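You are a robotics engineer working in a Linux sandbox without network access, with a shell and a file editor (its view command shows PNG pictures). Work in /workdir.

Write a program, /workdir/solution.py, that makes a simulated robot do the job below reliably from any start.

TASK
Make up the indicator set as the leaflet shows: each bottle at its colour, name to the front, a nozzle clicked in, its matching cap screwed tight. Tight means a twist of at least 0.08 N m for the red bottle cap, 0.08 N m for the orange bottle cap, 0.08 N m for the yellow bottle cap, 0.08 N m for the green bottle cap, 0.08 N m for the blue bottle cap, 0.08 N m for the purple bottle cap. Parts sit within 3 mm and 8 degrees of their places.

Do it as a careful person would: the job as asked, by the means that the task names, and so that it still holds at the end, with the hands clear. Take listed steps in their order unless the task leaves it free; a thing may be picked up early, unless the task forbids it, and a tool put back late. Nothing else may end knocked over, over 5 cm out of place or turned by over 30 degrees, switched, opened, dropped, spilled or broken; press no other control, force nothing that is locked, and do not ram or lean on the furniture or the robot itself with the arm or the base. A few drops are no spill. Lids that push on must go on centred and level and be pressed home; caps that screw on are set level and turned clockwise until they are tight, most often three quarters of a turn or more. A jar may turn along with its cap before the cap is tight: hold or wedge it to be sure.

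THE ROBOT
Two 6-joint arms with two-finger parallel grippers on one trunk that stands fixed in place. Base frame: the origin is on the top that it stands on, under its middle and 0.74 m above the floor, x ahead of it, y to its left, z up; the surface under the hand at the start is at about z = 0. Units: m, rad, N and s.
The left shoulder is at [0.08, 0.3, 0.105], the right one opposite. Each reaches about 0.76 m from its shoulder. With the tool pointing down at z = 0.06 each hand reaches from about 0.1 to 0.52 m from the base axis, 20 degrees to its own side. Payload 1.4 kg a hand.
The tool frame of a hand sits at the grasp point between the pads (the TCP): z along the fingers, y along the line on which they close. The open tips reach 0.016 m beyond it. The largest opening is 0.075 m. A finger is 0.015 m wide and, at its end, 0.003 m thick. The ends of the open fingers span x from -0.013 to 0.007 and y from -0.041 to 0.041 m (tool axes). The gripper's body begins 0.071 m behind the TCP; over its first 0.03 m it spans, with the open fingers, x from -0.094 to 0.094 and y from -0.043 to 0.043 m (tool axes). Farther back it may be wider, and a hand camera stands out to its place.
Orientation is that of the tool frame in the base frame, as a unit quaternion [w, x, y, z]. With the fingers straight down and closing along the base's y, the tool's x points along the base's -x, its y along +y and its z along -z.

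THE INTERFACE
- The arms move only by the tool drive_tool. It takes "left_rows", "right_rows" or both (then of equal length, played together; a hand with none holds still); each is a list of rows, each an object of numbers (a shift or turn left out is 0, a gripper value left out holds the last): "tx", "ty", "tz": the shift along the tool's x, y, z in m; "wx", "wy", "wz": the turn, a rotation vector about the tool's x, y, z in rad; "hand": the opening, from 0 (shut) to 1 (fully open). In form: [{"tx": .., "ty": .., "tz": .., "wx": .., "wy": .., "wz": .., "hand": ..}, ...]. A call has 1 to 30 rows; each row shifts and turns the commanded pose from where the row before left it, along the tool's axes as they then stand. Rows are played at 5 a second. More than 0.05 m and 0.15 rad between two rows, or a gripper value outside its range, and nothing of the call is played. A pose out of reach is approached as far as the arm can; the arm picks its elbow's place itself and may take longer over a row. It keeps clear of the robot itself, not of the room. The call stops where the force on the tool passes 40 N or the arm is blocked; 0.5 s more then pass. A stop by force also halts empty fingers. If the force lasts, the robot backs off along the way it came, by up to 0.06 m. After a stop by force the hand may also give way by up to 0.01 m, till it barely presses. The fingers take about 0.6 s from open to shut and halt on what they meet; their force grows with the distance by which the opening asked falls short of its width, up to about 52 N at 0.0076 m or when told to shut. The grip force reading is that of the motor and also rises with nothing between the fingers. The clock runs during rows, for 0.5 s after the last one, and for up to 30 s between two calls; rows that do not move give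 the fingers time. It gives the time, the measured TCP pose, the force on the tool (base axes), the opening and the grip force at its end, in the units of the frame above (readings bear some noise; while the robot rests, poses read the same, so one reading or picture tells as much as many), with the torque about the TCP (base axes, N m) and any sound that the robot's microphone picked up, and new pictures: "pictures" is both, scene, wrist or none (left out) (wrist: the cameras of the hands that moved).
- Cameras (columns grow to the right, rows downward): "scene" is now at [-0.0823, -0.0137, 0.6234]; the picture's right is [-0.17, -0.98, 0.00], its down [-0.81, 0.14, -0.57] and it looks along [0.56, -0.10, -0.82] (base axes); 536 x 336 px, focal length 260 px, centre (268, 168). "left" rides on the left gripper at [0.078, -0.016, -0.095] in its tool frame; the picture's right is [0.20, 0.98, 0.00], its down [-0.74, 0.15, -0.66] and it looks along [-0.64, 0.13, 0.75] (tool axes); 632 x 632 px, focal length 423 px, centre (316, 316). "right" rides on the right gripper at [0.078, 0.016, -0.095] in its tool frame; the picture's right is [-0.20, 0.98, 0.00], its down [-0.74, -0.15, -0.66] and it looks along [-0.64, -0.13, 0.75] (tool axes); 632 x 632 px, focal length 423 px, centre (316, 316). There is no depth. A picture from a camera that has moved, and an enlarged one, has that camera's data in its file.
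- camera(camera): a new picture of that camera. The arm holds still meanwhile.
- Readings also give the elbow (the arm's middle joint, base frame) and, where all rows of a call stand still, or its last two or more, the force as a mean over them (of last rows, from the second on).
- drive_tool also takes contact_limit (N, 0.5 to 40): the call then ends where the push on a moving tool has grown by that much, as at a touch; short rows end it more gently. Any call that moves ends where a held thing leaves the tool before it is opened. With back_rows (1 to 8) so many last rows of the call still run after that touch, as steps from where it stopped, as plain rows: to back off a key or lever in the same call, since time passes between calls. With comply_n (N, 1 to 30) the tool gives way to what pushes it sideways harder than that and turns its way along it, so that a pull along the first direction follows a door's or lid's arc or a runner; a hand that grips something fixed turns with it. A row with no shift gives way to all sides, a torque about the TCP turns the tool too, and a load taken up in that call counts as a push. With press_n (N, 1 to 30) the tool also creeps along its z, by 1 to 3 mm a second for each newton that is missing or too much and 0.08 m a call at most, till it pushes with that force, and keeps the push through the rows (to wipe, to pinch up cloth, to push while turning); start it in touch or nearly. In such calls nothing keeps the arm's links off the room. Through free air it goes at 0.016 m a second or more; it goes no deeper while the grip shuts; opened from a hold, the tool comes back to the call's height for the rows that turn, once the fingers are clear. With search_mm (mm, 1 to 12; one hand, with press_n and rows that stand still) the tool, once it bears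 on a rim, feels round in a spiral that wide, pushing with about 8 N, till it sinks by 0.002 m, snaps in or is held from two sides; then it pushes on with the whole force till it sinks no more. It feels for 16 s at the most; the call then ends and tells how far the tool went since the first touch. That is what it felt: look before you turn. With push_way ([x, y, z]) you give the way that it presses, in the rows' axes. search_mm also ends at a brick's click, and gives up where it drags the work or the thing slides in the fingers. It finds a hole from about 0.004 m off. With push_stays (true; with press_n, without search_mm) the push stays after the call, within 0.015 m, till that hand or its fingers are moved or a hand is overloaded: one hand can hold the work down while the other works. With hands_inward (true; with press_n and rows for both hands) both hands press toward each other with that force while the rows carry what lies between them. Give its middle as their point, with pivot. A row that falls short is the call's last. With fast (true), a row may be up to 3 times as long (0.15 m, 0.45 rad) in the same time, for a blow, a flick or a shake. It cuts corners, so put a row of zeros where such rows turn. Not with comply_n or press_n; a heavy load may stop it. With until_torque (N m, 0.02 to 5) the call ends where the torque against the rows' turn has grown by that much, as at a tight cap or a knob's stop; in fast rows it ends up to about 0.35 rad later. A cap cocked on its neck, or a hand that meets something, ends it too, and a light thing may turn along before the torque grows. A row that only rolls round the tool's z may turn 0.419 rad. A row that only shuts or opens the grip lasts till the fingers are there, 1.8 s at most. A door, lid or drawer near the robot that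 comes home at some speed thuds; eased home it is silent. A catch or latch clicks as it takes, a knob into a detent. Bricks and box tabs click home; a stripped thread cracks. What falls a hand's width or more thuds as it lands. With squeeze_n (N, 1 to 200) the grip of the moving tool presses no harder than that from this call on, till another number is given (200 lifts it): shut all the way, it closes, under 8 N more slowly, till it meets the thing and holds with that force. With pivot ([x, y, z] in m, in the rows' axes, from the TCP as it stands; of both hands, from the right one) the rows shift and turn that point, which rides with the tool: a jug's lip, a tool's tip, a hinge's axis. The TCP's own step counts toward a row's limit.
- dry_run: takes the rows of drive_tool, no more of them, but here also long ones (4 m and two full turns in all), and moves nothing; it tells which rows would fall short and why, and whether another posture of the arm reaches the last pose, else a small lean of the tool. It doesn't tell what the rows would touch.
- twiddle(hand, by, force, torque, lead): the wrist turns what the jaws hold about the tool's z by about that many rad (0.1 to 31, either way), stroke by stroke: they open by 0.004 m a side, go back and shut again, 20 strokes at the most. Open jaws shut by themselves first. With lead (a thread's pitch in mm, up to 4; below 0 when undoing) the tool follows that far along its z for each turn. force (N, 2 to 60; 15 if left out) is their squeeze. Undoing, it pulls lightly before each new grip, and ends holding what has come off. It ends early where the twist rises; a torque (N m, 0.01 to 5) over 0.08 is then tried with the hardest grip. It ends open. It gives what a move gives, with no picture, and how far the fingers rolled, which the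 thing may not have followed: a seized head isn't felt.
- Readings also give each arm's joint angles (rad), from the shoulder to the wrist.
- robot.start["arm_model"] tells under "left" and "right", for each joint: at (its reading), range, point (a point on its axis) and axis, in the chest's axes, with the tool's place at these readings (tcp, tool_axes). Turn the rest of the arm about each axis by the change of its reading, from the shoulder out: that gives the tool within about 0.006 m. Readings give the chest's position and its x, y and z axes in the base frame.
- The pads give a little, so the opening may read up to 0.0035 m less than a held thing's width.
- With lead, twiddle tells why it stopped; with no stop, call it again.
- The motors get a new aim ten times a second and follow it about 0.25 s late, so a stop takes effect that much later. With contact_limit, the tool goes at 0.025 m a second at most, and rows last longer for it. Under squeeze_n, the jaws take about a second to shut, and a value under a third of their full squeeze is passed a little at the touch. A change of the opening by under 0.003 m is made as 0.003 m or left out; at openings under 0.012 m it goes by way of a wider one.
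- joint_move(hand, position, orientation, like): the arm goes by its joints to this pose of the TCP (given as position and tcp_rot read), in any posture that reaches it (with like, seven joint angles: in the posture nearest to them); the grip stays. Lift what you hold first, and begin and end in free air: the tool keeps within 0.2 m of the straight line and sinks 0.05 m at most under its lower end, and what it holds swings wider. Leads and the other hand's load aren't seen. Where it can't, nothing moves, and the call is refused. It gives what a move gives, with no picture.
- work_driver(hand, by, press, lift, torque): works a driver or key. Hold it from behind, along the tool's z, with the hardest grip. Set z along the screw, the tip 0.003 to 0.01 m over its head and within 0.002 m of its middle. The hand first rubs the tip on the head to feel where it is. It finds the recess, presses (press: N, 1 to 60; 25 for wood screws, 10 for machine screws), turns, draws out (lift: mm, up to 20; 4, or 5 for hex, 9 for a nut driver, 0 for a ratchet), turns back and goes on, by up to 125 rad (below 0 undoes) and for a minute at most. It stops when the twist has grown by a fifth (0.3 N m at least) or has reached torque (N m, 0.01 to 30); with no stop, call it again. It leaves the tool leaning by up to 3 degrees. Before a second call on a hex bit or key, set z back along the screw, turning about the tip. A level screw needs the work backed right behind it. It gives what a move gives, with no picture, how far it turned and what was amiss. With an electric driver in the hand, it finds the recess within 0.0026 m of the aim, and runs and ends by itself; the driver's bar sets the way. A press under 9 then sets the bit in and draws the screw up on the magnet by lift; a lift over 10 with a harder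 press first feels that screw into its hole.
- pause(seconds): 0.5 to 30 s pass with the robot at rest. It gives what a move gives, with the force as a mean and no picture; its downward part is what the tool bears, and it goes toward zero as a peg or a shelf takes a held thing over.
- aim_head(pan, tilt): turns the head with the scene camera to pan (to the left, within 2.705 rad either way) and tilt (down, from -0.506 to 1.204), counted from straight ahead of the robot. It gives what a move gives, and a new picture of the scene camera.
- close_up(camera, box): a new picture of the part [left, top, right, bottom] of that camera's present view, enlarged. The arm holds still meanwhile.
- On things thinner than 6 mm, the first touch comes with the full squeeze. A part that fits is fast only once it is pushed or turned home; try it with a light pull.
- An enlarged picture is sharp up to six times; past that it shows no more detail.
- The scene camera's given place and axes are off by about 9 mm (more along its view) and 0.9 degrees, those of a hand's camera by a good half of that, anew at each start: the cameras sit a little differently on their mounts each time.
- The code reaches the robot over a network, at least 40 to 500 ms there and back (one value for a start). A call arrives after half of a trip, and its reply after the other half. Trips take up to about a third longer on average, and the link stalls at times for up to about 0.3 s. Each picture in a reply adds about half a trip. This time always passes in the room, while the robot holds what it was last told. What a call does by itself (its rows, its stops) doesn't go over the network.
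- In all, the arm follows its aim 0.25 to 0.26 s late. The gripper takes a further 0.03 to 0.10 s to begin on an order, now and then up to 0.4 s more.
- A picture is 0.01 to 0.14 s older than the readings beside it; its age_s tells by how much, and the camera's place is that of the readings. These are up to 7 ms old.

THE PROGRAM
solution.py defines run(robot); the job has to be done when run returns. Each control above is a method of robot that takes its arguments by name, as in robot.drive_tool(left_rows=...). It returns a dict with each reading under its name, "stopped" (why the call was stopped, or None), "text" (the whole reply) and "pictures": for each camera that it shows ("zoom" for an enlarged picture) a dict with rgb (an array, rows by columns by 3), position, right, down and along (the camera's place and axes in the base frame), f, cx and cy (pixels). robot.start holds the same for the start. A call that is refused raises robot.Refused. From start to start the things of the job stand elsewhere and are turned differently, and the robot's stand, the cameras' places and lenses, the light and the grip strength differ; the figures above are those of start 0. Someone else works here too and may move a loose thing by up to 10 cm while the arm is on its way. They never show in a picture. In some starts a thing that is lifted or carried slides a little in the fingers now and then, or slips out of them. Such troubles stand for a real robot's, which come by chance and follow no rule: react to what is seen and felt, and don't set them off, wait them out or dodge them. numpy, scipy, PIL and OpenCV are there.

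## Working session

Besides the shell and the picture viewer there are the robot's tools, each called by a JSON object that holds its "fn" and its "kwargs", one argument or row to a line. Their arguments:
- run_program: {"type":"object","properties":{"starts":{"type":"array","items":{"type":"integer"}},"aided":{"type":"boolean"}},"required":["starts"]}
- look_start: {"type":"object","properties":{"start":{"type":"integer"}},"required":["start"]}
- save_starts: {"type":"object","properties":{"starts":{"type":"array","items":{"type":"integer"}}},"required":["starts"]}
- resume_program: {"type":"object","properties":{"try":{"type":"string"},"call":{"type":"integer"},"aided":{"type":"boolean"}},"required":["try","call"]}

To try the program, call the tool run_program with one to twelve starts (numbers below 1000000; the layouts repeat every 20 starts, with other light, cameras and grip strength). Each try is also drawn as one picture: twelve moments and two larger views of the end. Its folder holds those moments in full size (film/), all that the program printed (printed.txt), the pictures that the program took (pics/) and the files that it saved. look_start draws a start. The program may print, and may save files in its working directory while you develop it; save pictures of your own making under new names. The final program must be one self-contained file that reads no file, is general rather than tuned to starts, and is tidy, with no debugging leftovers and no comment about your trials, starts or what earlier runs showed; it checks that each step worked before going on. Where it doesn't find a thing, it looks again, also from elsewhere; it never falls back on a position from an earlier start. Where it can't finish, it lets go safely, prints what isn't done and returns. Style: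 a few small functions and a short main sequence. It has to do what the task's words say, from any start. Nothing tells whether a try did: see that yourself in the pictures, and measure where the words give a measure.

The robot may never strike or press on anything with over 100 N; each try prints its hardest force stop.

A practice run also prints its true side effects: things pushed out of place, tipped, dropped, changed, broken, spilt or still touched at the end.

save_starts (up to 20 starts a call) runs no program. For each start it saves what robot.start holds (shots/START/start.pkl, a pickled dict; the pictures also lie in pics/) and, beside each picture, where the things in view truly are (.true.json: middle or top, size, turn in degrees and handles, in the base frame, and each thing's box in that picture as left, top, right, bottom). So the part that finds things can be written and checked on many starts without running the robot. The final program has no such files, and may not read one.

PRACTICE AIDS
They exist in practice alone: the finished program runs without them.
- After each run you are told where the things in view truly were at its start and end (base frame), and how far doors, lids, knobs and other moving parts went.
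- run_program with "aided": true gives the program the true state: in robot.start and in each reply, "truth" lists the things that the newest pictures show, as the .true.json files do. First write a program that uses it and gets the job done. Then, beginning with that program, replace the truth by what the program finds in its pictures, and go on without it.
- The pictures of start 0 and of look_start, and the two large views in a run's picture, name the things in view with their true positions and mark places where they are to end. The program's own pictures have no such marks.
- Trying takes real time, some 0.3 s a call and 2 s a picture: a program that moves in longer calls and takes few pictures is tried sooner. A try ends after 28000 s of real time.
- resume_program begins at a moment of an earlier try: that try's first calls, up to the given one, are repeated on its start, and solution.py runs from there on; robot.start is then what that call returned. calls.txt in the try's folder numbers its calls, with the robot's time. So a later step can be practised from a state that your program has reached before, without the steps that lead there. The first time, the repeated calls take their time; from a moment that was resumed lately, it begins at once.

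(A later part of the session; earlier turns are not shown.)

```bash
cd /workdir && cat dev/hooks.py dev/build.sh dev/exp_common.py dev/exp6.py dev/exp10.py dev/lib.py dev/fake.py
```

```text
# ================= development hooks (not in the final program)
import pickle as _pk, time as _tm, traceback as _tb, functools as _ft, re as _re, os as _os
np.set_printoptions(precision=4, suppress=True, linewidth=200)
_S = dict(n=0, clock=0, replies=[], f=None, t0=_tm.time(), depth=0, bench=None)
def L(*a):
    if _S['f'] is None: _S['f'] = open(_os.environ.get('LOGTO', 'log.txt'), 'w')
    print(f"[{_S['n']:4d} {_S['clock']:6.1f} {_tm.time()-_S['t0']:5.0f}]", ' ' * _S['depth'], *a, file=_S['f'], flush=True)
def P(T):
    if T is None: return None
    return f"({T[0,3]*1e3:.1f},{T[1,3]*1e3:.1f},{T[2,3]*1e3:.1f} h{heading(T[:3,0 if lean(T)<0.8 or lean(T)>1.9 else 2])/DEG:.0f} l{lean(T)/DEG:.1f})"
def D(A, B):
    "B relative to A, world axes"
    return f"[{' '.join(f'{v:.1f}' for v in (at(B)-at(A))*1e3)} | {' '.join(f'{v:.1f}' for v in untwist(B@inv(A))[3:]/DEG)}]"
_call = Bench.call
def _logged_call(self, control, **a):
    _S['bench'] = self; _S['n'] += 1
    r = _call(self, control, **a)
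    _S['clock'] = r.get('clock', _S['clock'])
    _S['replies'].append((_S['n'], control, {k: v for k, v in a.items() if 'rows' not in k}, {**r, 'pictures': {c: {k: v for k, v in p.items() if k != 'rgb'} for c, p in r.get('pictures', {}).items()}}))
    side = next((s for s in SIDE if s + '_rows' in a or a.get('hand') == s), None)
    opts = {k: v for k, v in a.items() if 'rows' not in k}
    if side and (opts.keys() - {'pictures'} or r['stopped'] or 'sound' in r['text']):
        arm = self.arms[side == 'right']
        L('call', control, side, opts, 'tool', P(arm.tool), 'w%.1f' % (arm.opening * 1e3), 'F', r[side + '_ft_force'], 'g', r[side + '_grip_force'], 'stop:', r['stopped'],
          {k: v for k, v in r.items() if not k.startswith(('left', 'right', 'chest', 'head')) and k not in ('text', 'pictures', 'truth', 'clock', 'stopped')})
    return r
Bench.call = _logged_call
def _wrap(owner, name, before=None, after=None, nest=False):
    g = globals(); f = getattr(owner, name) if owner else g.get(name)
    if f is None: return
    @_ft.wraps(f)
    def w(*a, **k):
        b = before(*a, **k) if before else None
        _S['depth'] += nest
        try: r = f(*a, **k)
        except Failure as e:
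            if nest: L('FAIL', name, e)
            raise
        finally: _S['depth'] -= nest
        if after: after(r, b, *a, **k)
        return r
    if owner: setattr(owner, name, w)
    else: g[name] = w
_wrap(Arm, 'calibrate', lambda s, T, c: s.tool, lambda r, b, s, T, c: L('calib', s.side, len(s.sightings), 'jump', D(b, T), 'resid', D(inv(s.correction) @ T, T), 'sd', (np.sqrt(np.diag(c)) / [MM, MM, MM, DEG, DEG, DEG]).round(2)))
_wrap(Arm, 'settle', lambda s, T, t: (_S['n'], s.tool), lambda r, b, s, T, t: L('settle', _S['n'] - b[0], D(T, b[1]), '->', D(T, s.tool)))
_wrap(Arm, 'travel', lambda s, q, o=None: (_S['n'], _tm.process_time()), lambda r, b, s, q, o=None: L('travel', s.side, _S['n'] - b[0], (q / DEG).round(), D(forward(s.side, q), s.reading), 'cpu %.1f' % (_tm.process_time() - b[1])))
_wrap(Bench, 'observe', lambda s, v: ({t: t.pose for t in s.loose()}, _tm.process_time()), lambda r, b, s, v: L('observe', 'cpu %.1f' % (_tm.process_time() - b[1]), '; '.join(f"{t} {'NEW ' + P(t.pose) if b[0][t] is None else '%.1f' % (apart(b[0][t], t.pose) * 1e3)}" for t in r), 'LOST', [str(t) for t in b[0] if t.pose is None and b[0][t] is not None]))
_wrap(None, 'plan_carry', lambda *a, **k: _tm.process_time(), lambda r, b, bench, part, goal, **k: L('plan', part, P(part.pose), part.faces.round(1), r.arm.side, 'cost %.2f' % r.cost, P(r.tool), 'spot', P(r.spot), 'cpu %.1f' % (_tm.process_time() - b)))
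_wrap(None, 'measure_hold', lambda arm, v: arm.load.pose, lambda r, b, arm, v: L('hold', (untwist(inv(arm.tool) @ arm.load.pose @ inv(b) @ arm.tool) / [MM, MM, MM, DEG, DEG, DEG]).round(1), 'foot', D(b, arm.load.pose)))
_wrap(None, 'fit_mount', None, lambda r, b, side, *a: L('mount', side, D(nominal_mount(side), r.pose), round(r.score, 2)))
for _n in ('get_ready', 'rack_bottle', 'fit_nozzle', 'screw_cap', 'pick', 'put_down', 'survey', 'bring', 'release', 'line_up', 'read_name'):
    _wrap(None, _n, (lambda n: lambda *a, **k: L(n, *[str(x) for x in a if isinstance(x, (int, Thing))]) if n not in ('survey', 'read_name') else None)(_n), None, True)
_S['views'] = []
def _keep(view, bench, arm):
    things = [bench.rack, bench.leaflet, bench.block] + bench.parts
    _S['views'].append(dict(n=_S['n'], cam=arm.side if arm else 'zoom' if _S['n'] else 'scene', pose=view.pose, f=view.f, centre=view.centre, open=np.packbits(view.open > 0.5), shape=view.open.shape,
                            tool=arm and arm.tool, opening=arm and arm.opening, load=arm and arm.load and things.index(arm.load), things=[dict(t.__dict__) for t in things]))
_wrap(Arm, 'look', None, lambda v, b, s, *a, **k: _keep(v, s.bench, s))
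_wrap(Bench, 'head_view', None, lambda v, b, s, p: _keep(v, s, None))
def snapshot(bench, name):
    things = [bench.rack, bench.leaflet, bench.block] + bench.parts
    _pk.dump(dict(things=[t.__dict__ for t in things], head=bench.head_correction, scene=bench.robot.start['pictures'].get('scene') or _S.get('scene'), n=_S['n'],
                  arms=[{**{k: v for k, v in a.__dict__.items() if k != 'bench'}, 'load': a.load and things.index(a.load)} for a in bench.arms]), open(f'snap_{name}.pkl', 'wb'))
    L('SNAP', name)
def restore(robot, path):
    s = _pk.load(open(path, 'rb')); bench = Bench(robot)
    things = [bench.rack, bench.leaflet, bench.block] + bench.parts
    for t, d in zip(things, s['things']): t.__dict__.update(d)
    for a, d in zip(bench.arms, s['arms']):
        a.__dict__.update(d); a.load = a.load and things[a.load]; a.take_readings(robot.start)
    bench.head_correction = s['head']; _S['n'] = s['n']; _S['scene'] = s['scene']
    robot.start.setdefault('pictures', {})['scene'] = s['scene']
    return bench
for _n in ('get_ready', 'rack_bottle', 'fit_nozzle', 'screw_cap'):
    _wrap(None, _n, None, (lambda n: lambda r, b, bench, *a: snapshot(bench, f"{n}{''.join(str(x) for x in a if isinstance(x, int))}"))(_n))
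_run = run
def run(robot):
    _S['start'] = {**robot.start, 'pictures': {c: {k: v for k, v in p.items() if k != 'rgb'} for c, p in robot.start.get('pictures', {}).items()}}
    try: globals().get('experiment', _run)(robot)
    except Exception: L(_tb.format_exc()); print(_tb.format_exc()[-200:])
    finally:
        _pk.dump((_S['start'], _S['replies']), open('replies.pkl', 'wb')); _pk.dump(_S['views'], open('views.pkl', 'wb')); L('END')
        print('calls', _S['n'], 'clock', _S['clock'], 'real', round(_tm.time() - _S['t0']), 'cpu', round(_tm.process_time()))
#!/bin/sh
# build.sh [experiment file]
cd /workdir; cat src/*.py dev/hooks.py $1 > solution.py; python3 -m py_compile solution.py && wc -l solution.py

measure_hold = lambda arm, v: None
def simple(bench):
    def confirm2(t, view):
        if view.pixels_per_m(t.pose) < 1500 or not sample(view.open, view.project(t.middle()[None])): return False
        f = bench.trace(t, view, [t.pose], 0.008); L('  trace', t, D(t.pose, f.pose), round(f.score, 2), round(f.shown, 2))
        if f.score > 0.5 and f.shown > 0.4: t.pose = f.pose; return True
    bench.observe = lambda view: [t for t in bench.loose() if t.pose is not None and (t.kind == 'bottle' or confirm2(t, view))]
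    for t in bench.parts:
        if t.pose is None: t.given_up = True
def tail(r): return r['text'].split('head pan')[-1].split('\n', 1)[-1].replace('\n', ' | ')
def TR(r, *names): L('truth', [{k: v for k, v in t.items() if k != 'box'} for t in r.get('truth', []) if any(n in t['name'] for n in names)])

measure_hold = lambda arm, v: None
def simple(bench):
    def confirm2(t, view):
        if view.pixels_per_m(t.pose) < 1500 or not sample(view.open, view.project(t.middle()[None])): return False
        f = bench.trace(t, view, [t.pose], 0.008); L('  trace', t, D(t.pose, f.pose), round(f.score, 2), round(f.shown, 2))
        if f.score > 0.5 and f.shown > 0.4: t.pose = f.pose; return True
    bench.observe = lambda view: [t for t in bench.loose() if t.pose is not None and (t.kind == 'bottle' or confirm2(t, view))]
    for t in bench.parts:
        if t.pose is None: t.given_up = True
def tail(r): return r['text'].split('head pan')[-1].split('\n', 1)[-1].replace('\n', ' | ')
def TR(r, *names): L('truth', [{k: v for k, v in t.items() if k != 'box'} for t in r.get('truth', []) if any(n in t['name'] for n in names)])
def experiment(robot):
    bench = restore(robot, '/workdir/runs/010_start5/snap_on.pkl'); simple(bench)
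    cap = bench.caps[0]; arm = bench.arms[1]
    release(arm, 'cap')
    C = bench.socket(0) @ shift(z=0.0695); cap.pose = C; cap.placed = True
    arm = bench.arms[0]; s = arm.side
    grip = shift(z=0.015) @ DOWN @ shift(0.001, 0, -0.009)
    angles = np.arange(0, 360, 5) * DEG
    tools = C @ turn(2, angles) @ grip
    q = arm.joints_for(tools); cost = arm.effort(tools, 0.041, bench.obstacles(arm, cap), 0.003)
    L('range', [(round(a / DEG), round(qq[5] / DEG), round(joint_room(qq) / DEG), round(c, 1)) for a, qq, c in zip(angles, q, cost) if np.isfinite(c)][::3])
    ok = np.isfinite(cost) & (joint_room(q) > 0.1)
    a0 = angles[ok][q[ok, 5].argmin()]; span = (ok.sum() - 1) * 5 * DEG
    L('a0', a0 / DEG, 'span', span / DEG)
    pose = lambda a, dz=0: shift(z=dz) @ C @ turn(2, a0 - a) @ grip
    def arc(a, b, za, zb, step=0.14, **k):
        n = int(abs(b - a) / step) + 1
        base = arm.reading_for(pose(a, za)); 
        return arm.drive([arm.reading_for(pose(x, z)) for x, z in zip(np.linspace(a, b, n + 1)[1:], np.linspace(za, zb, n + 1)[1:])], **k)
    def tr(r):
        t = {t['name']: t for t in r.get('truth', [])}; c, b = t.get('red bottle cap'), t.get('red dropper bottle')
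        return f"cap {c and (c['centre'], c['yaw'], c['tilt'])} bottle {b and (b['centre'], b['yaw'], b['tilt'])}"
    arm.travel(arm.joints_for(pose(0, 0.05)), 0.041); arm.look()
    arm.settle(pose(0, 0.05), 0.002); arm.slide(pose(0, 0.001), 0.08); arm.settle(pose(0), 0.001)
    snapshot(bench, 'round')
    z = 0
    for stroke in range(4):
        r = arm.rest(opening=0, squeeze_n=15); r = arm.rest(3, press_n=2, pictures='wrist'); L('gripped', D(pose(0, z), arm.tool), tr(r))
        parts = np.linspace(0, span, 5)
        for a, b in zip(parts, parts[1:]):
            z0 = arm.tool[2, 3] - pose(0)[2, 3]; z = z0 - 0.003 * (b - a) / 2 / np.pi
            r = arc(a, b, z0, z, until_torque=0.15, pictures='wrist')
            L('turned to', round(b / DEG), D(pose(b, 0), arm.tool), r[s + '_ft_force'], r[s + '_ft_torque'], tr(r), r.get('heard'))
            if r['stopped']: break
        if r['stopped'] and stroke > 1: snapshot(bench, 'tight'); break
        now = -untwist(inv(C @ turn(2, a0 - b)) @ arm.tool @ inv(grip))[5] + b
        arm.rest(opening=0.041); arm.settle(pose(now, z), 0.002)
        r = arc(now, 0, z, z); L('back', D(pose(0, z), arm.tool)); arm.settle(pose(0, z), 0.001)

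def experiment(robot):
    bench = Bench(robot); find_fixtures(bench)
    for arm in bench.arms:
        arm.swing(np.minimum(arm.q + [0, -0.1, 0, 0.1, 0, 0], JOINT_HIGH - 0.05)); arm.swing(PARKED)
    views = views_of_bench(bench, None)
    for _ in range(6): next(views)
    for arm in bench.arms: arm.look()
    for arm in bench.arms: arm.swing(PARKED + [-0.6 * SIDE[arm.side], -0.15, -0.1, 0.2, 0, 0]) if arm.side == 'left' else arm.swing(PARKED + [-0.7, -0.15, -0.1, 0.2, 0, 0])
    bench.head_view(bench.call('camera', camera='scene')['pictures']['scene'])
    for arm in bench.arms: arm.swing(PARKED + [0.7, -0.15, -0.1, 0.2, 0, 0])
    bench.head_view(bench.call('camera', camera='scene')['pictures']['scene'])
import glob,pickle,json,sys,time
for _f in sorted(glob.glob('/workdir/src/[a-y]_*.py')): exec(compile(open(_f).read(),_f,'exec'))
from PIL import Image
sys.path.insert(0,'/workdir/dev')
from mont import mont
np.set_printoptions(precision=4,suppress=True,linewidth=200)
def draw(view,items,crop=None,size=300,tracer=None):
    """items: list of (pieces,T)"""
    pts=[view.project(apply(T,(tracer or outline)(p,T,view).points)) for p,T in items]
    im=(255*(view.rgb/255.)**0.7).astype('u1'); im[(view.open<0.5)&(np.indices(view.open.shape).sum(0)%6==0)]=[0,120,255]
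    if crop:
        a=np.vstack(pts[:1]); c=(a.min(0)+a.max(0))/2; h=np.ptp(a,axis=0).max()*0.5*crop; k=size/(2*h)
        im=cv2.warpAffine(im,np.array([[k,0,size/2-k*c[0]],[0,k,size/2-k*c[1]]]),(size,size),flags=cv2.INTER_CUBIC); pts=[(p-c)*k+size/2 for p in pts]
    for p in pts:
        for u in np.clip(p,-999,9999): cv2.circle(im,tuple((u*16).astype(int)),14,(0,255,255),-1,cv2.LINE_AA,4)
    return im
def truth(s):
    th={}
    for f in glob.glob(f'/workdir/shots/{s}/pics/*.true.json'):
        for t in json.load(open(f))['things']: th[(t['name'],tuple(t['centre']))]=t
    return list(th.values())
def load_views(run):
    d=glob.glob(f'/workdir/runs/{run}*')[0] if run[-1]!='/' else '/workdir/runs/'+run[:-1]; out={}; fs=pic_files(d)
    for r in pickle.load(open(d+'/views.pkl','rb')):
        f=fs.get((r['n'],r['cam']),'')
        if not os.path.exists(f): continue
        v=View(dict(rgb=np.array(Image.open(f).convert('RGB')),f=r['f'],cx=r['centre'][0]+.5,cy=r['centre'][1]+.5),r['pose'])
        v.open=np.unpackbits(r['open'])[:v.open.size].reshape(r['shape']).astype('f4'); v.rec=r; out[r['n']]=v
    return out
def bench_at(v):
    b=Bench.__new__(Bench); ts=[Thing(**{k:copy.copy(x) for k,x in t.items() if k in Thing.__dataclass_fields__}) for t in v.rec['things']]
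    b.rack,b.leaflet,b.block=ts[:3]; b.parts=ts[3:]; b.bottles,b.caps,b.nozzles=ts[3:9],ts[9:15],ts[15:]; b.arms=[]; b.things=ts
    return b
import os
def pic_files(d):
    st,rs=pickle.load(open(d+'/replies.pkl','rb')); fs=sorted(glob.glob(d+'/pics/*.png'),key=lambda f:int(f.split('/')[-1].split('_')[0])); out={}
    for n,_,_,r in [(0,0,0,st)]+rs:
        for c in r['pictures']:
            f=next((f for f in fs if f.endswith(f'_{c}.png') and (n==0)==('/000_' in f)),None)
            if f: fs.remove(f); out[n,c]=f
    return out
def show_fit(view,pieces,T,size=260,crop=1.35,text=''):
    line=outline(pieces,T,view); uv=view.project(apply(T,line.points)); e,ok,hid=find_edges(view,line,T,2.0)
    miss=abs(((uv-e)*line.normals).sum(1))
    c=(uv.min(0)+uv.max(0))/2; h=np.ptp(uv,axis=0).max()*0.5*crop; k=size/(2*h)
    im=(255*(view.rgb/255.)**0.8).astype('u1'); im=cv2.warpAffine(im,np.array([[k,0,size/2-k*c[0]],[0,k,size/2-k*c[1]]]),(size,size),flags=cv2.INTER_CUBIC)
    for u,o,hd,m in zip((uv-c)*k+size/2,ok,hid,miss): cv2.circle(im,tuple((u*16).astype(int)),20,(0,100,255) if hd else (0,255,0) if o and m<1.5 else (255,0,255),-1,cv2.LINE_AA,4)
    cv2.putText(im,text,(2,size-5),0,0.45,(0,0,0),3); cv2.putText(im,text,(2,size-5),0,0.45,(255,255,255),1)
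    return im
def layout_run(n): return glob.glob(f'/workdir/runs/01[567]_start{n}')[0]
def layout(n):
    th = {(t['name'], tuple(t['centre'])): t for t in truth(n)}
    st, rs = pickle.load(open(layout_run(n) + '/replies.pkl', 'rb'))
    for r in [st] + [r[3] for r in rs]:
        for t in r.get('truth', []):
            if not any(k[0] == t['name'] and np.linalg.norm(np.subtract(k[1], t['centre'])) < 0.01 for k in th): th[t['name'], tuple(t['centre'])] = t
    return list(th.values())
"""Kinematic stand-in with oracle perception, to exercise planning on the saved layouts."""
import sys,os,glob,pickle,json,time
os.environ['LOGTO']='/tmp/fake.txt'; os.chdir('/tmp')
for _f in sorted(glob.glob('/workdir/src/*.py'))+['/workdir/dev/hooks.py']: exec(compile(open(_f).read(),_f,'exec'))
def truth(s):
    th={}
    for f in glob.glob(f'/workdir/shots/{s}/pics/*.true.json'):
        for t in json.load(open(f))['things']: th[(t['name'],tuple(t['centre']))]=t
    return list(th.values())
RACKS={s:R for s,_,R in pickle.load(open('/workdir/dev/racks.pkl','rb'))}
class Fake:
    class Refused(Exception): pass
    def __init__(s,n):
        s.start=pickle.load(open(f'/workdir/shots/{n}/start.pkl','rb')); s.T={}; s.w={h:0.075 for h in SIDE}; s.t=0; s.width=0.032; s.calls=0; s.pics=0
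        for h in SIDE:
            T=shift(*s.start[h+'_position']); T[:3,:3]=Rotation.from_quat(np.roll(s.start[h+'_tcp_rot'],-1)).as_matrix(); s.T[h]=T
    def reply(s):
        r=dict(stopped=None,text='',clock=s.t,pictures={})
        for h in SIDE: r.update({h+'_position':at(s.T[h]).tolist(),h+'_tcp_rot':np.roll(Rotation.from_matrix(s.T[h][:3,:3]).as_quat(),1).tolist(),h+'_gripper_width':s.w[h],h+'_ft_force':[0,0,0],h+'_grip_force':0})
        return r
    def drive_tool(s,**k):
        s.calls+=1; s.t+=0.8
        for h in SIDE:
            rows=k.get(h+'_rows',[]); assert len(rows)<=30
            for r in rows:
                d=np.array([r.get(a,0) for a in ('tx','ty','tz','wx','wy','wz')]); assert np.linalg.norm(d[:3])<=0.05 and np.linalg.norm(d[3:])<=0.15,d
                s.T[h]=s.T[h]@twist(d); s.t+=0.2; assert joint_room(inverse(h,s.T[h]))>-0.001,('limit',inverse(h,s.T[h]))
                if 'hand' in r: s.w[h]=r['hand']*0.075 if r['hand']>0 else s.width
        return s.reply()
def setup(n,rng):
    fk=Fake(n); b=Bench(fk); th=truth(n); R=RACKS[n]
    blk=[t for t in th if t['name']=='nozzle block']; lf=[t for t in th if t['name']=='leaflet']
    find_fixtures(b); v=b.head_view(fk.start['pictures']['scene']); b.block.pose=fit(shape('block'),search(shape('block'),[shift(0.35,-0.08)@turn(2,a*DEG) for a in range(-30,31,5)],v,0.2,0.008)[0],[v],spread([10,10,0],[0,0,3]),8*MM).pose
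    if blk:
        T=shift(*blk[0]['centre'][:2])@turn(2,(blk[0]['yaw']+90)*DEG); off=shift(*(at(T)-at(b.block.pose)))
        b.block.pose=T; b.rack.pose=off@b.rack.pose; b.leaflet.pose=off@b.leaflet.pose
    nz=[]
    for t in th:
        x,y,_=t['centre']; c=t['name'].split()[0]
        if 'dropper bottle' in t['name']: p=b.bottles[COLOURS.index(c)]; p.pose=shift(x,y)@turn(2,(t['yaw']+90)*DEG); p.faces[0]=1
        elif 'cap' in t['name']: b.caps[COLOURS.index(c)].pose=lying('cap',x,y,t['yaw']*DEG+rng.integers(4)*np.pi/2) if t['tilt']>45 else shift(x,y)
        elif 'dropper nozzle' in t['name'] and t['tilt']>45: nz.append(lying('nozzle',x,y,t['yaw']*DEG+rng.integers(4)*np.pi/2))
    H=b.holes()
    for T in nz: H.pop(0 if T[1,3]>b.block.pose[1,3] else -1)
    for p,T in zip(b.nozzles,sorted(nz+H,key=lambda T:-T[1,3])): p.pose=T
    for p in b.bottles+b.caps:
        while p.pose is None:
            x,y=rng.uniform(0.14,0.45),b.rack.pose[1,3]+rng.uniform(0.3,0.46)*(1 if p.kind=='bottle' else -1)
            if clearance(np.array([[[x,y,0.02,0.001]]]),b.obstacles(None),table=False)[0]>0.035: p.pose=shift(x,y); p.faces[0]=1
    return fk,b
def _look(arm):
    arm.rest(); arm.bench.robot.pics+=1
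    if len(arm.sightings)<8: arm.sightings.append(0)
Arm.look=_look; Bench.observe=lambda s,v:s.loose(); measure_hold=lambda arm,v:None; Bench.trace=lambda *a:None
def ready(b):
    for arm in b.arms:
        arm.swing(np.minimum(arm.q+[0,-0.1,0,0.1,0,0],JOINT_HIGH-0.05)); arm.swing(PARKED)
    for arm in b.arms[::-1]: calibrate(b,arm)
if __name__=='__main__':
  for n in map(int,sys.argv[1:]):
    fk,b=setup(n,np.random.default_rng(n)); t0=time.time(); out=[]
    L('=== start',n); ready(b); t1=fk.t
    for kind,parts,z in (('bottle',b.bottles,0),('nozzle',b.nozzles,BOTTLE_TOP-STEM),('cap',b.caps,0.064)):
        fk.width=WIDTH[kind]; todo=list(range(6)); out.append('|')
        for rep in range(3):
          for i in list(todo):
            goal=b.socket(i)@shift(z=z); p0=fk.pics
            try:
                if kind=='cap': b.nozzles[i].pose=None; b.nozzles[i].given_up=True
                arm=fetch(b,parts[i],goal); _,g=bring(arm,goal); line_up(arm,g,0,0.001); sl=180-lean(arm.tool)/DEG; release(arm,kind); parts[i].placed=True; todo.remove(i)
                out.append(f"{i}{arm.side[0].upper()}{sl:.0f}{'+'*((fk.pics-p0)//2-1)}")
            except Failure as e:
                out.append(f'{i}!({e})')
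                for a in b.arms:
                    if a.load: a.load.lose(); a.load.given_up=True; a.load=None
    print(n,' '.join(out),'cal t',round(t1),'t',round(fk.t),'calls',fk.calls,'cpu',round(time.time()-t0),flush=True)
```

```bash
cd /workdir && ls runs dev && cat dev/replay.py && ls runs/007_start5 && head -c 3000 runs/007_start5/log.txt
```

```text
dev:
ba0.py
build.sh
cal0.py
cal1.py
cal2.py
col0.py
det.py
det2.py
dims0.py
dims1.py
dims2.py
exp1.py
exp10.py
exp2.py
exp3.py
exp4.py
exp5.py
exp6.py
exp7.py
exp8.py
exp9.py
exp_common.py
fake.py
fing0.py
fing1.py
hooks.py
kin.py
layouts.pkl
lib.py
mont.py
mot.py
rackfit0.py
racks.pkl
replay.py
scene0.py
scene1.py
scene2.py
vis0.py

runs:
002_start5
003_start5
004_start5
005_start5
006_start5
007_start5
008_start5
009_start5
010_start5
011_start5
012_start5
013_start5
014_start5
015_start0
015_start1
015_start2
015_start3
016_start10
016_start11
016_start4
016_start5
016_start6
016_start7
016_start8
016_start9
017_start12
017_start13
017_start14
017_start15
017_start16
017_start17
017_start18
017_start19
"""replay.py RUN [own]: run the program on a try's recorded replies (into /tmp/replay)."""
import sys,os,glob,pickle
from PIL import Image
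RUN=glob.glob(f'/workdir/runs/{sys.argv[1]}*')[0]; os.makedirs('/tmp/replay',exist_ok=True); os.chdir('/tmp/replay')
for _f in ([RUN+'/solution.py'] if 'own' in sys.argv else sorted(glob.glob('/workdir/src/*.py'))+['/workdir/dev/hooks.py']): exec(compile(open(_f).read(),_f,'exec'))
def pic_files(d):
    st,rs=pickle.load(open(d+'/replies.pkl','rb')); fs=sorted(glob.glob(d+'/pics/*.png'),key=lambda f:int(f.split('/')[-1].split('_')[0])); out={}
    for n,_,_,r in [(0,0,0,st)]+rs:
        for c in r['pictures']:
            f=next((f for f in fs if f.endswith(f'_{c}.png') and (n==0)==('/000_' in f)),None)
            if f: fs.remove(f); out[n,c]=f
    return out
FS=pic_files(RUN)
class Replay:
    class Refused(Exception): pass
    def __init__(s):
        st,s.rs=pickle.load(open(RUN+'/replies.pkl','rb')); s.start=s.fill(0,st); s.i=0
    def fill(s,n,r):
        for c,p in r['pictures'].items(): p['rgb']=np.array(Image.open(FS[n,c]).convert('RGB'))
        return r
    def __getattr__(s,name):
        def f(**k):
            n,c,a,r=s.rs[s.i]; s.i+=1
            assert c==name and a.get('pictures')==k.get('pictures'),('diverged',n,c,a,name)
            return s.fill(n,r)
        return f
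run(Replay())
calls.txt
film
film.png
log.txt
pics
printed.txt
replies.pkl
snap_get_ready.pkl
snap_rack_bottle0.pkl
snap_rack_bottle1.pkl
snap_rack_bottle2.pkl
solution.py
views.pkl
[   0    0.0     0]  get_ready
[   3    4.3     5]   mount left [-0.2 -2.5 -3.2 | 0.8 -0.2 -0.4] 0.93
[   6    8.4     9]   mount right [-10.9 -8.9 11.5 | -0.1 0.1 0.0] 1.0
[   7   11.1    10]   travel right 1 [ 44. -20. 104.  85.  -0.  -1.] [1.4 1.0 -0.5 | -0.0 -0.2 -0.4] cpu 0.0
[   8   12.1    13]   calib right 1 jump [-11.0 -9.1 2.6 | -1.1 -0.0 -4.8] resid [-0.3 0.6 0.6 | -0.2 0.0 -0.1] sd [1.78 2.07 2.52 0.56 0.76 0.31]
[   9   15.4    15]   travel right 1 [47.  0. 94. 84. -1. 42.] [-2.6 -3.3 -1.8 | -0.3 0.1 0.2] cpu 0.0
[  10   16.4    17]   calib right 2 jump [-0.7 1.5 1.0 | -0.5 -0.0 -0.4] resid [-0.2 0.4 0.1 | -0.2 -0.0 -0.2] sd [1.12 1.14 0.81 0.35 0.46 0.18]
[  11   19.5    19]   travel right 1 [ 35.  -2. 105.  74. -12.  90.] [0.4 3.1 1.5 | 0.2 -0.1 0.5] cpu 0.0
[  12   20.5    21]   calib right 3 jump [1.1 1.0 0.4 | 0.0 0.1 -0.2] resid [0.2 0.2 0.1 | 0.0 0.0 -0.1] sd [1.33 1.34 0.91 0.62 0.71 0.16]
[  13   25.0    24]   travel right 1 [ 69. -32. 125.  57.  10.  16.] [-0.0 1.0 0.7 | 0.0 0.4 -0.7] cpu 0.0
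[  14   26.0    26]   calib right 4 jump [-2.4 -2.1 -0.5 | 0.4 0.4 0.2] resid [-0.7 -0.1 -0.4 | -0.1 -0.2 -0.1] sd [0.68 0.74 0.58 0.22 0.24 0.16]
[  15   29.1    28]   travel right 1 [ 46.   4.  98.  76.  -1. -49.] [-1.0 -0.9 -1.0 | -0.0 -0.4 -0.0] cpu 0.0
[  16   30.1    30]   calib right 5 jump [-0.4 0.1 0.4 | -0.3 -0.3 -0.1] resid [-0.3 -0.1 0.3 | -0.2 -0.3 -0.1] sd [0.21 1.52 0.53 0.76 0.12 0.04]
[  17   33.2    32]   travel right 1 [ 61.   7.  96.  75.   9. -94.] [-0.3 -0.7 0.5 | 0.1 0.5 -0.4] cpu 0.0
[  18   34.2    34]   calib right 6 jump [0.3 -0.5 -0.0 | -0.1 -0.1 -0.1] resid [0.0 -0.3 0.0 | -0.1 -0.1 -0.1] sd [0.66 0.57 0.45 0.23 0.33 0.1 ]
[  19   38.0    37]   travel right 1 [ 51.  12.  89.  77.  -1. -14.] [-0.1 0.3 -0.4 | -0.4 -0.5 1.1] cpu 0.0
[  20   39.0    39]   calib right 7 jump [0.1 -0.1 0.3 | -0.1 -0.1 -0.0] resid [0.0 -0.1 0.2 | -0.1 -0.1 -0.0] sd [0.41 0.52 0.39 0.25 0.22 0.07]
[  21   42.2    41]   travel right 1 [ 0. -6. 92. 83.  0.  0.] [1.4 1.7 -2.0 | 0.2 0.3 0.2] cpu 0.0
[  22   44.4    42]   travel left 2 [-47. -13. 102.  79.  -0.  -2.] [-0.4 0.2 0.4 | -0.0 -0.4 -0.1] cpu 0.0
[  23   45.4    45]   calib left 1 jump [-11.3 -6.3 4.0 | -1.8 0.1 -2.1] resid [-0.0 0.0 -0.1 | -0.0 -0.0 -0.0] sd [1.15 1.01 1.57 0.33 0.48 0.16]
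[  24   48.2    47]   travel left 1 [-38.   0.  99.  75.   6.  50.] [-2.1 0.9 -0.9 | 0.3 -0.0 0.2] cpu 0.0
[  25   49.3    49]   calib left 2 jump [1.4 1.5 0.0 | -0.5 0.0 0.1] resid [0.1 0.1 0.0 | -0.1 -0.1 0.0] sd [0.33 1.86 0.85 0.83 0.21 0.16]
[  26   51.9    51]   travel left 1 [-39.  12.  86.  84.   8.  94.] [2.1 1.1 0.6 | -0.4 -0.5 0.4] cpu 0.0
[  27   52.9    54]   calib left 3 jump [-1.0 0.1 0.9 | -0.2 -0.5 0.1] resid [-0.8 0.1 0.5 | -0.1 -0.4 0.1] sd [1.48 1.15 1.73 0.53 0.72 0.26]
[  28   56.5    56]   travel left 1 [-52. -23. 123.  51.   2.   5.] [-0.4 -1.0 2.1 | 0.4 0.7 -0.7] cpu 0.0
[  29   57.6    58]   calib left 4 jump [-1.1 0.9 0.7 | 0.3 0.1 -0.1] resid [-0.5 0.4 0.2 | 0.2 
```

View /workdir/start0/pics/000_scene.png

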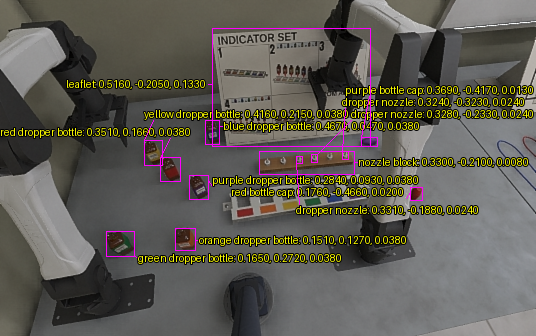

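```bash
cd /workdir && tail -n 75 runs/007_start5/log.txt | cut -c1-260 | head -60; echo; cat dev/exp5.py | tail -n 32; cut -c1-330 runs/010_start5/log.txt | head -50
```

```text
[ 103  193.2   205]    calib left 12 jump [-0.2 0.0 -0.3 | 0.0 -0.0 0.1] resid [-0.1 -0.0 -0.2 | 0.0 -0.0 0.1] sd [0.62 0.63 1.01 0.3  0.25 0.2 ]
[ 103  193.2   206]    observe cpu 0.8 orange bottle 0.1; blue bottle 0.0; red cap 0.0; yellow cap 0.0; blue cap 0.0 LOST ['orange cap', 'nozzle', 'nozzle']
[ 103  193.2   206]    settle 0 [0.9 -1.3 2.2 | -0.3 -0.2 1.0] -> [0.9 -1.3 2.2 | -0.3 -0.2 1.0]
[ 105  197.2   208]    settle 1 [-1.1 0.1 2.5 | 0.1 -0.2 -0.2] -> [-0.4 -0.4 -0.3 | 0.1 -0.2 -0.5]
[ 106  199.0   210]    call drive_tool left {'squeeze_n': 25} tool (183.8,172.0,47.9 h116 l179.9) w31.6 F [0.3, 0.2, 0.4] g 21.1 stop: None {"left joints allow a turn about the tool's z of": [1.92, -2.443]}
[ 107  201.1   213]   bring
[ 109  203.8   217]    travel left 2 [-51.  16.  89.  75.  -2.  38.] [-3.2 -0.5 1.2 | 0.1 0.2 -0.0] cpu 0.0
[ 110  204.9   219]    calib left 13 jump [0.3 0.5 -0.4 | 0.0 -0.0 0.1] resid [0.1 0.4 -0.3 | -0.0 -0.0 0.1] sd [0.4  0.56 0.66 0.34 0.26 0.09]
[ 110  204.9   220]    hold [ 0.  0. -0.  0. -0. -0.] foot [0.0 0.0 0.0 | -0.0 0.0 -0.0]
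[ 110  204.9   220]   line_up
[ 110  204.9   220]    settle 0 [-1.5 -0.7 0.0 | -0.0 0.2 -0.0] -> [-1.5 -0.7 0.0 | -0.0 0.2 -0.0]
[ 118  214.3   231]    settle 7 [-0.3 -1.1 3.3 | -0.2 -0.2 -0.4] -> [0.8 0.1 -0.4 | -0.1 -0.2 0.5]
[ 119  216.1   234]   call drive_tool left {'contact_limit': 10} tool (271.4,74.3,52.8 h90 l179.6) w31.6 F [-0.1, -0.3, 2.3] g 21.5 stop: None {"left joints allow a turn about the tool's z of": [1.396, -2.793]}
[ 119  216.1   234]   release
[ 122  220.0   238]   calib left 14 jump [0.4 0.1 -0.5 | 0.0 -0.0 0.0] resid [0.4 0.4 -0.7 | -0.0 -0.1 0.1] sd [0.34 0.53 0.62 0.34 0.22 0.07]
[ 122  220.0   238]  SNAP rack_bottle1
[ 122  220.0   238]  rack_bottle 2
[ 123  223.9   241]    travel left 1 [ 0. -6. 92. 83.  0.  0.] [-0.3 0.4 2.4 | 0.3 -0.3 -0.2] cpu 0.0
[ 124  223.9   243]    observe cpu 0.7 block 0.0; blue bottle 0.0; nozzle 0.0; nozzle 0.0; nozzle 0.0; nozzle 1.7; nozzle NEW (409.9,-91.6,8.0 h0 l0.0) LOST []
[ 125  223.9   245]    observe cpu 0.5 purple cap 0.0 LOST []
[ 126  223.9   246]    observe cpu 0.6 yellow bottle 0.0; blue bottle 0.0; purple bottle 0.0 LOST []
[ 127  223.9   248]    observe cpu 0.6 yellow bottle 0.0; green bottle 0.0; blue bottle 0.0 LOST []
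[ 128  223.9   250]    observe cpu 0.6 red cap 0.0; green cap 0.0; purple cap 3.8; orange cap NEW (495.3,-270.4,12.5 h-121 l90.0); nozzle NEW (411.9,-184.5,7.5 h146 l90.0) LOST []
[ 128  223.9   250]   plan yellow bottle (294.6,445.3,0.0 h13 l0.0) [ 2.2 -1.7  0.   0. ] left cost 0.81 (290.7,444.4,49.0 h-167 l180.0) spot None cpu 0.0
[ 128  223.9   250]   pick yellow bottle
[ 129  231.2   252]    travel left 1 [29. 11. 96. 73. -2. 15.] [-1.6 -3.0 1.7 | -0.5 -0.3 -0.1] cpu 0.0
[ 130  232.3   254]    observe cpu 0.5 yellow bottle 2.0 LOST []
[ 131  234.0   255]    settle 1 [-3.5 -2.3 1.7 | -0.4 -0.3 -0.6] -> [-2.1 -0.7 -1.7 | -0.3 0.4 -0.3]
[ 137  240.9   259]    settle 5 [3.0 2.7 2.7 | 0.2 -0.1 0.2] -> [0.1 -0.0 -0.2 | 0.0 -0.1 -0.0]
[ 138  242.7   261]    call drive_tool left {'squeeze_n': 25} tool (292.9,443.4,48.9 h-167 l179.9) w31.6 F [-1.0, -0.2, -0.3] g 21.1 stop: None {"left joints allow a turn about the tool's z of": [1.92, -2.443]}
[ 139  244.8   263]   bring
[ 141  249.8   270]    travel left 2 [-48.  25.  76.  79.  -2. -49.] [1.3 -1.4 3.9 | -0.2 -0.9 0.2] cpu 0.2
[ 142  250.8   272]    calib left 15 jump [-0.4 -0.4 -0.3 | 0.2 -0.0 -0.1] resid [-0.3 -0.3 -0.1 | 0.2 -0.0 -0.1] sd [0.47 0.36 0.28 0.18 0.29 0.06]
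[ 142  250.8   272]    hold [-0.1  0.1 -0.2 -0.3  0.6  0.1] foot [-0.4 0.3 0.1 | 0.3 0.5 -0.1]
[ 142  250.8   272]   line_up
[ 142  250.8   272]    settle 0 [0.7 -0.9 0.0 | 0.5 -0.1 0.0] -> [0.7 -0.9 0.0 | 0.5 -0.1 0.0]
[ 150  260.1   282]    settle 7 [1.1 -1.6 0.5 | -0.1 -0.5 -0.1] -> [0.3 0.2 0.4 | 0.0 -0.0 0.1]
[ 151  262.2   285]   call drive_tool left {'contact_limit': 10} tool (266.1,11.5,54.5 h180 l179.1) w31.6 F [0.8, -1.0, 4.9] g 21.0 stop: None {"left joints allow a turn about the tool's z of": [2.967, -1.222]}
[ 151  262.2   285]   release
[ 154  266.1   289]   calib left 16 jump [0.8 0.3 -0.3 | 0.0 -0.1 0.1] resid [0.4 0.0 -0.3 | 0.2 -0.1 -0.0] sd [0.42 0.36 0.27 0.2  0.28 0.07]
[ 154  266.1   289]  SNAP rack_bottle2
[ 154  266.1   289]  rack_bottle 3
[ 154  266.1   289]   plan green bottle (204.8,344.6,0.0 h40 l0.0) [ 2.6 -0.9  0.  -0.5] left cost 1.03 (201.6,348.4,48.2 h130 l170.0) spot None cpu 0.0
[ 154  266.1   289]   pick green bottle
[ 155  270.2   292]    travel left 1 [ 14. -25. 127.  74.   7.  62.] [0.4 -1.2 2.3 | 0.2 -0.0 0.2] cpu 0.0
[ 156  271.2   294]    calib left 17 jump [0.4 -0.1 0.8 | -0.5 -0.1 0.2] resid [-0.0 -0.1 0.6 | -0.4 -0.1 0.2] sd [1.01 0.9  1.19 0.28 0.24 0.17]
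[ 156  271.2   295]    observe cpu 0.5 blue bottle 0.0; purple bottle 0.0 LOST []
[ 156  271.2   295]    FAIL pick the green bottle is not where it was
[ 156  271.2   295]   FAIL rack_bottle the green bottle is not where it was
[ 156  271.2   295]  Traceback (most recent call last):
  File "solution.py", line 1382, in run
    try: globals().get('experiment', _run)(robot)
         ~~~~~~~~~~~~~~~~~~~~~~~~~~~~~~~~~^^^^^^^
  File "solution.py", line 1308, in run
    rack_bottle(bench, i)
    ~~~~~~~~~~~^^^^^^^^^^
  File "solution.py", line 1345, in w
    try: r = f(*a, **k)
             ~^^^^^^^^^
  File "solution.py", line 1345, in w


measure_hold = lambda arm, v: None
def simple(bench):
    def confirm2(t, view):
        if view.pixels_per_m(t.pose) < 1500 or not sample(view.open, view.project(t.middle()[None])): return False
        f = bench.trace(t, view, [t.pose], 0.008); L('  trace', t, D(t.pose, f.pose), round(f.score, 2), round(f.shown, 2))
        if f.score > 0.5 and f.shown > 0.4: t.pose = f.pose; return True
    bench.observe = lambda view: [t for t in bench.loose() if t.pose is not None and (t.kind == 'bottle' or confirm2(t, view))]
    for t in bench.parts:
        if t.pose is None: t.given_up = True
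def tail(r): return r['text'].split('head pan')[-1].split('\n', 1)[-1].replace('\n', ' | ')
def TR(r, *names): L('truth', [{k: v for k, v in t.items() if k != 'box'} for t in r.get('truth', []) if any(n in t['name'] for n in names)])
def experiment(robot):
    bench = restore(robot, '/workdir/runs/009_start5/snap_done.pkl'); simple(bench)
    cap, goal = bench.caps[0], bench.socket(0) @ shift(z=0.066)
    bench.nozzles[0].pose = None; bench.nozzles[0].given_up = True
    LIFT['cap'] = 0.06
    arm = fetch(bench, cap, goal)
    view, goal = bring(arm, goal)
    line_up(arm, goal, 0.036, 0.001)
    arm.look(); L('foot', D(goal, cap.pose))
    line_up(arm, goal, 0.014, 0.001)
    arm.look(); L('foot', D(goal, cap.pose))
    r = arm.slide(shift(z=-0.008) @ goal @ inv(arm.hold), 0.01, contact_limit=4); L('foot', D(goal, cap.pose), tail(r))
    r = arm.rest(8, press_n=3, pictures='wrist'); L('foot', D(goal, cap.pose), tail(r)); TR(r, 'red')
    snapshot(bench, 'on')
    for k, (by, torque) in enumerate([(3, 0.05), (3, 0.05), (6, 0.05), (6, 0.12), (6, 0.2)]):
        r = bench.call('twiddle', hand=arm.side, by=by, force=15, torque=torque, lead=2.5); L('foot', D(goal, cap.pose), r[arm.side + '_ft_torque'], tail(r))
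        r = arm.rest(pictures='wrist'); TR(r, 'red')
    release(arm, 'cap'); r = arm.rest(pictures='both'); TR(r, 'red')
    snapshot(bench, 'done')
[ 189    0.0    82]  plan red cap (256.5,-395.3,0.0 h1 l0.0) [0. 0. 0. 0.] right cost 2.04 (253.8,-393.8,21.5 h151 l160.0) spot None cpu 0.0
[ 189    0.0    82]  pick red cap
[ 190  325.8    84]   travel left 1 [ 0. -6. 92. 83.  0.  0.] [3.4 -2.3 -2.1 | 0.8 0.7 0.1] cpu 0.0
[ 191  327.4    86]   travel right 2 [-24. -21. 131.  47.   0.  -0.] [1.8 0.2 1.1 | 0.1 0.2 0.5] cpu 0.0
[ 192  328.5    88]     trace red cap [-0.1 0.5 0.0 | 0.0 0.0 0.2] 1.0 1.0
[ 192  328.5    88]     trace green cap [-0.8 0.7 0.0 | 0.0 0.0 -0.1] 1.0 0.89
[ 192  328.5    88]   settle 0 [1.8 -0.0 0.9 | 0.0 0.2 0.4] -> [1.8 -0.0 0.9 | 0.0 0.2 0.4]
[ 196  333.6    93]   settle 3 [0.2 0.5 1.5 | -0.0 -0.3 0.1] -> [-0.3 -0.4 -0.1 | 0.1 0.0 -0.1]
[ 197  335.5    94]   call drive_tool right {'squeeze_n': 25} tool (253.1,-394.1,21.4 h152 l160.0) w24.2 F [0.2, 0.4, -0.6] g 21.4 stop: None {}
[ 198  337.5    97]  bring
[ 200  343.2   105]   travel right 2 [64. 46. 33. 79.  0. -1.] [-5.5 -0.7 4.4 | 0.4 0.1 0.6] cpu 0.0
[ 201  344.2   108]  line_up
[ 203  346.5   110]   settle 2 [-5.4 -0.1 0.0 | 0.5 0.1 0.7] -> [0.1 0.3 -0.1 | -0.3 0.2 -0.2]
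[ 205  348.8   113]   settle 1 [0.4 -0.3 -1.8 | -0.4 0.0 -0.0] -> [0.5 0.3 -0.6 | -0.0 -0.1 -0.0]
[ 206  349.8   116]  foot [0.6 0.2 35.3 | -0.2 -0.0 -0.1]
[ 206  349.8   116]  line_up
[ 206  349.8   116]   settle 0 [0.6 0.3 0.0 | -0.2 -0.0 -0.1] -> [0.6 0.3 0.0 | -0.2 -0.0 -0.1]
[ 208  352.4   121]   settle 1 [0.4 0.2 2.4 | 0.3 -0.2 -0.0] -> [0.2 -0.5 -0.3 | 0.2 -0.2 -0.0]
[ 209  353.4   124]  foot [0.3 -0.4 13.7 | 0.2 -0.2 -0.0]
[ 210  356.2   129]  call drive_tool right {'contact_limit': 4} tool (270.1,124.9,95.7 h-121 l159.8) w24.2 F [1.2, 1.6, 0.1] g 21.6 stop: stopped in row 9 (right hand): the force on the tool changed by as much as was asked; the commanded pose now lies on the row's line, as far along as the tool got {'stopped in row 9 (right hand
[ 210  356.2   129]  foot [-0.2 -0.5 3.3 | 0.2 -0.0 -0.1] stopped in row 9 (right hand): the force on the tool changed by as much as was asked; the commanded pose now lies on the row's line, as far along as the tool got
[ 211  358.7   134]  call drive_tool right {'press_n': 3, 'pictures': 'wrist'} tool (270.4,125.2,94.6 h-121 l159.9) w24.2 F [-0.1, -0.2, 3.4] g 21.4 stop: None {}
[ 211  358.7   134]  foot [0.2 -0.3 2.2 | 0.1 -0.1 -0.1] , tilt: [0.075, 0.925]
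[ 211  358.7   134]  truth [{'name': 'red dropper bottle', 'centre': [0.28, 0.133, 0.043], 'size': [0.032, 0.032, 0.076], 'yaw': -90.0, 'tilt': 0, 'foot_top_z': [0.005, 0.081]}, {'name': 'red bottle cap', 'centre': [0.28, 0.133, 0.095], 'size': [0.025, 0.025, 0.04], 'yaw': 27.0, 'tilt': 0, 'foot_top_z': [0.074, 0.115]}]
[ 211  358.7   134]  SNAP on
[ 212  371.0   150]  call twiddle right {'hand': 'right', 'by': 3, 'force': 15, 'torque': 0.05, 'lead': 2.5} tool (271.1,123.8,96.5 h-131 l159.8) w38.4 F [0.4, 0.7, 0.9] g 0.1 stop: the twist at the wrist rose to the torque asked for {'fingers rolled': 0.105, 'strokes': 2}
[ 212  371.0   150]  foot [0.4 -1.3 4.1 | 1.6 2.3 -9.4] [0.01, 0.0, -0.01] fingers rolled: 0.105 | strokes: 2 | stopped: the twist at the wrist rose to the torque asked for
[ 213  372.0   153]  truth [{'name': 'red dropper bottle', 'centre': [0.28, 0.133, 0.043], 'size': [0.032, 0.032, 0.076], 'yaw': -89.0, 'tilt': 0, 'foot_top_z': [0.005, 0.081]}, {'name': 'red bottle cap', 'centre': [0.28, 0.133, 0.094], 'size': [0.025, 0.025, 0.04], 'yaw': 15.0, 'tilt': 0, 'foot_top_z': [0.074, 0.114]}]
[ 214  385.2   172]  call twiddle right {'hand': 'right', 'by': 3, 'force': 15, 'torque': 0.05, 'lead': 2.5} tool (272.4,121.6,96.4 h-141 l160.4) w38.1 F [0.1, -0.4, -0.4] g 0.1 stop: the twist at the wrist rose to the torque asked for {'fingers rolled': 0.017, 'strokes': 2}
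[ 214  385.2   172]  foot [1.3 -3.3 4.0 | 2.6 4.9 -18.1] [0.01, 0.02, -0.05] fingers rolled: 0.017 | strokes: 2 | stopped: the twist at the wrist rose to the torque asked for
[ 215  386.2   175]  truth [{'name': 'red dropper bottle', 'centre': [0.28, 0.133, 0.043], 'size': [0.032, 0.032, 0.076], 'yaw': -90.0, 'tilt': 0, 'foot_top_z': [0.005, 0.081]}, {'name': 'red bottle cap', 'centre': [0.28, 0.133, 0.094], 'size': [0.025, 0.025, 0.04], 'yaw': 4.0, 'tilt': 0, 'foot_top_z': [0.074, 0.115]}]
[ 216  399.4   197]  call twiddle right {'hand': 'right', 'by': 6, 'force': 15, 'torque': 0.05, 'lead': 2.5} tool (272.9,118.3,99.1 h-157 l161.0) w38.4 F [-0.4, -1.0, -0.1] g 0.0 stop: the twist at the wrist rose to the torque asked for {'fingers rolled': 0.105, 'strokes': 2}
[ 216  399.4   197]  foot [1.5 -6.1 6.7 | 4.4 8.1 -33.4] [0.01, 0.01, -0.02] fingers rolled: 0.105 | strokes: 2 | stopped: the twist at the wrist rose to the torque asked for
[ 217  400.4   200]  truth [{'name': 'red dropper bottle', 'centre': [0.281, 0.13, 0.045], 'size': [0.032, 0.032, 0.076], 'yaw': -90.0, 'tilt': 7, 'foot_top_z': [0.005, 0.085]}, {'name': 'red bottle cap', 'centre': [0.283, 0.124, 0.096], 'size': [0.025, 0.025, 0.04], 'yaw': -13.0, 'tilt': 7, 'foot_top_z': [0.074, 0.118]}]
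[ 218  470.4   283]  call twiddle right {'hand': 'right', 'by': 6, 'force': 15, 'torque': 0.12, 'lead': 2.5} tool (270.1,116.1,93.6 h-170 l161.3) w75.0 F [0.0, 1.0, 0.9] g 0.1 stop: the twist at the wrist rose to the torque asked for {'fingers rolled': 4.398, 'strokes': 4}
[ 218  470.4   283]  foot [-1.6 -7.7 1.4 | 6.3 11.0 -45.5] [-0.04, 0.02, 0.01] fingers rolled: 4.398 | strokes: 4 | stopped: the twist at the wrist rose to the torque asked for
[ 219  471.4   286]  truth [{'name': 'red dropper bottle', 'centre': [0.281, 0.129, 0.047], 'size': [0.032, 0.032, 0.076], 'yaw': -90.0, 'tilt': 8, 'foot_top_z': [0.007, 0.087]}, {'name': 'red bottle cap', 'centre': [0.281, 0.122, 0.095], 'size': [0.025, 0.025, 0.04], 'yaw': 87.0, 'tilt': 8, 'foot_top_z': [0.073, 0.117]}]
[ 220  525.4   352]  call twiddle right {'hand': 'right', 'by': 6, 'force': 15, 'torque': 0.2, 'lead': 2.5} tool (263.0,120.0,98.2 h-150 l162.2) w75.0 F [0.0, -2.1, -0.2] g 0.0 stop: None {'fingers rolled': 6.004, 'strokes': 3}
[ 220  525.4   352]  foot [-8.2 -5.3 5.7 | 1.7 6.1 -27.3] [0.02, -0.01, 0.02] fingers rolled: 6.004 | strokes: 3
[ 221  526.4   355]  truth [{'name': 'red dropper bottle', 'centre': [0.28, 0.133, 0.043], 'size': [0.032, 0.032, 0.076], 'yaw': -90.0, 'tilt': 0, 'foot_top_z': [0.005, 0.081]}, {'name': 'red bottle cap', 'centre': [0.28, 0.133, 0.089], 'size': [0.025, 0.025, 0.04], 'yaw': 107.0, 'tilt': 0, 'foot_top_z': [0.069, 0.109]}]
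[ 221  526.4   355]  release
[ 224  532.3   361]  truth [{'name': 'red dropper bottle', 'centre': [0.28, 0.133, 0.043], 'size': [0.032, 0.032, 0.076], 'yaw': -90.0, 'tilt': 0, 'foot_top_z': [0.005, 0.081]}, {'name': 'red bottle cap', 'centre': [0.28, 0.133, 0.089], 'size': [0.025, 0.025, 0.04], 'yaw': 107.0, 'tilt': 0, 'foot_top_z': [0.069, 0.109]}]
[ 224  532.3   361]  SNAP done
[ 224  532.3   361]  END
```

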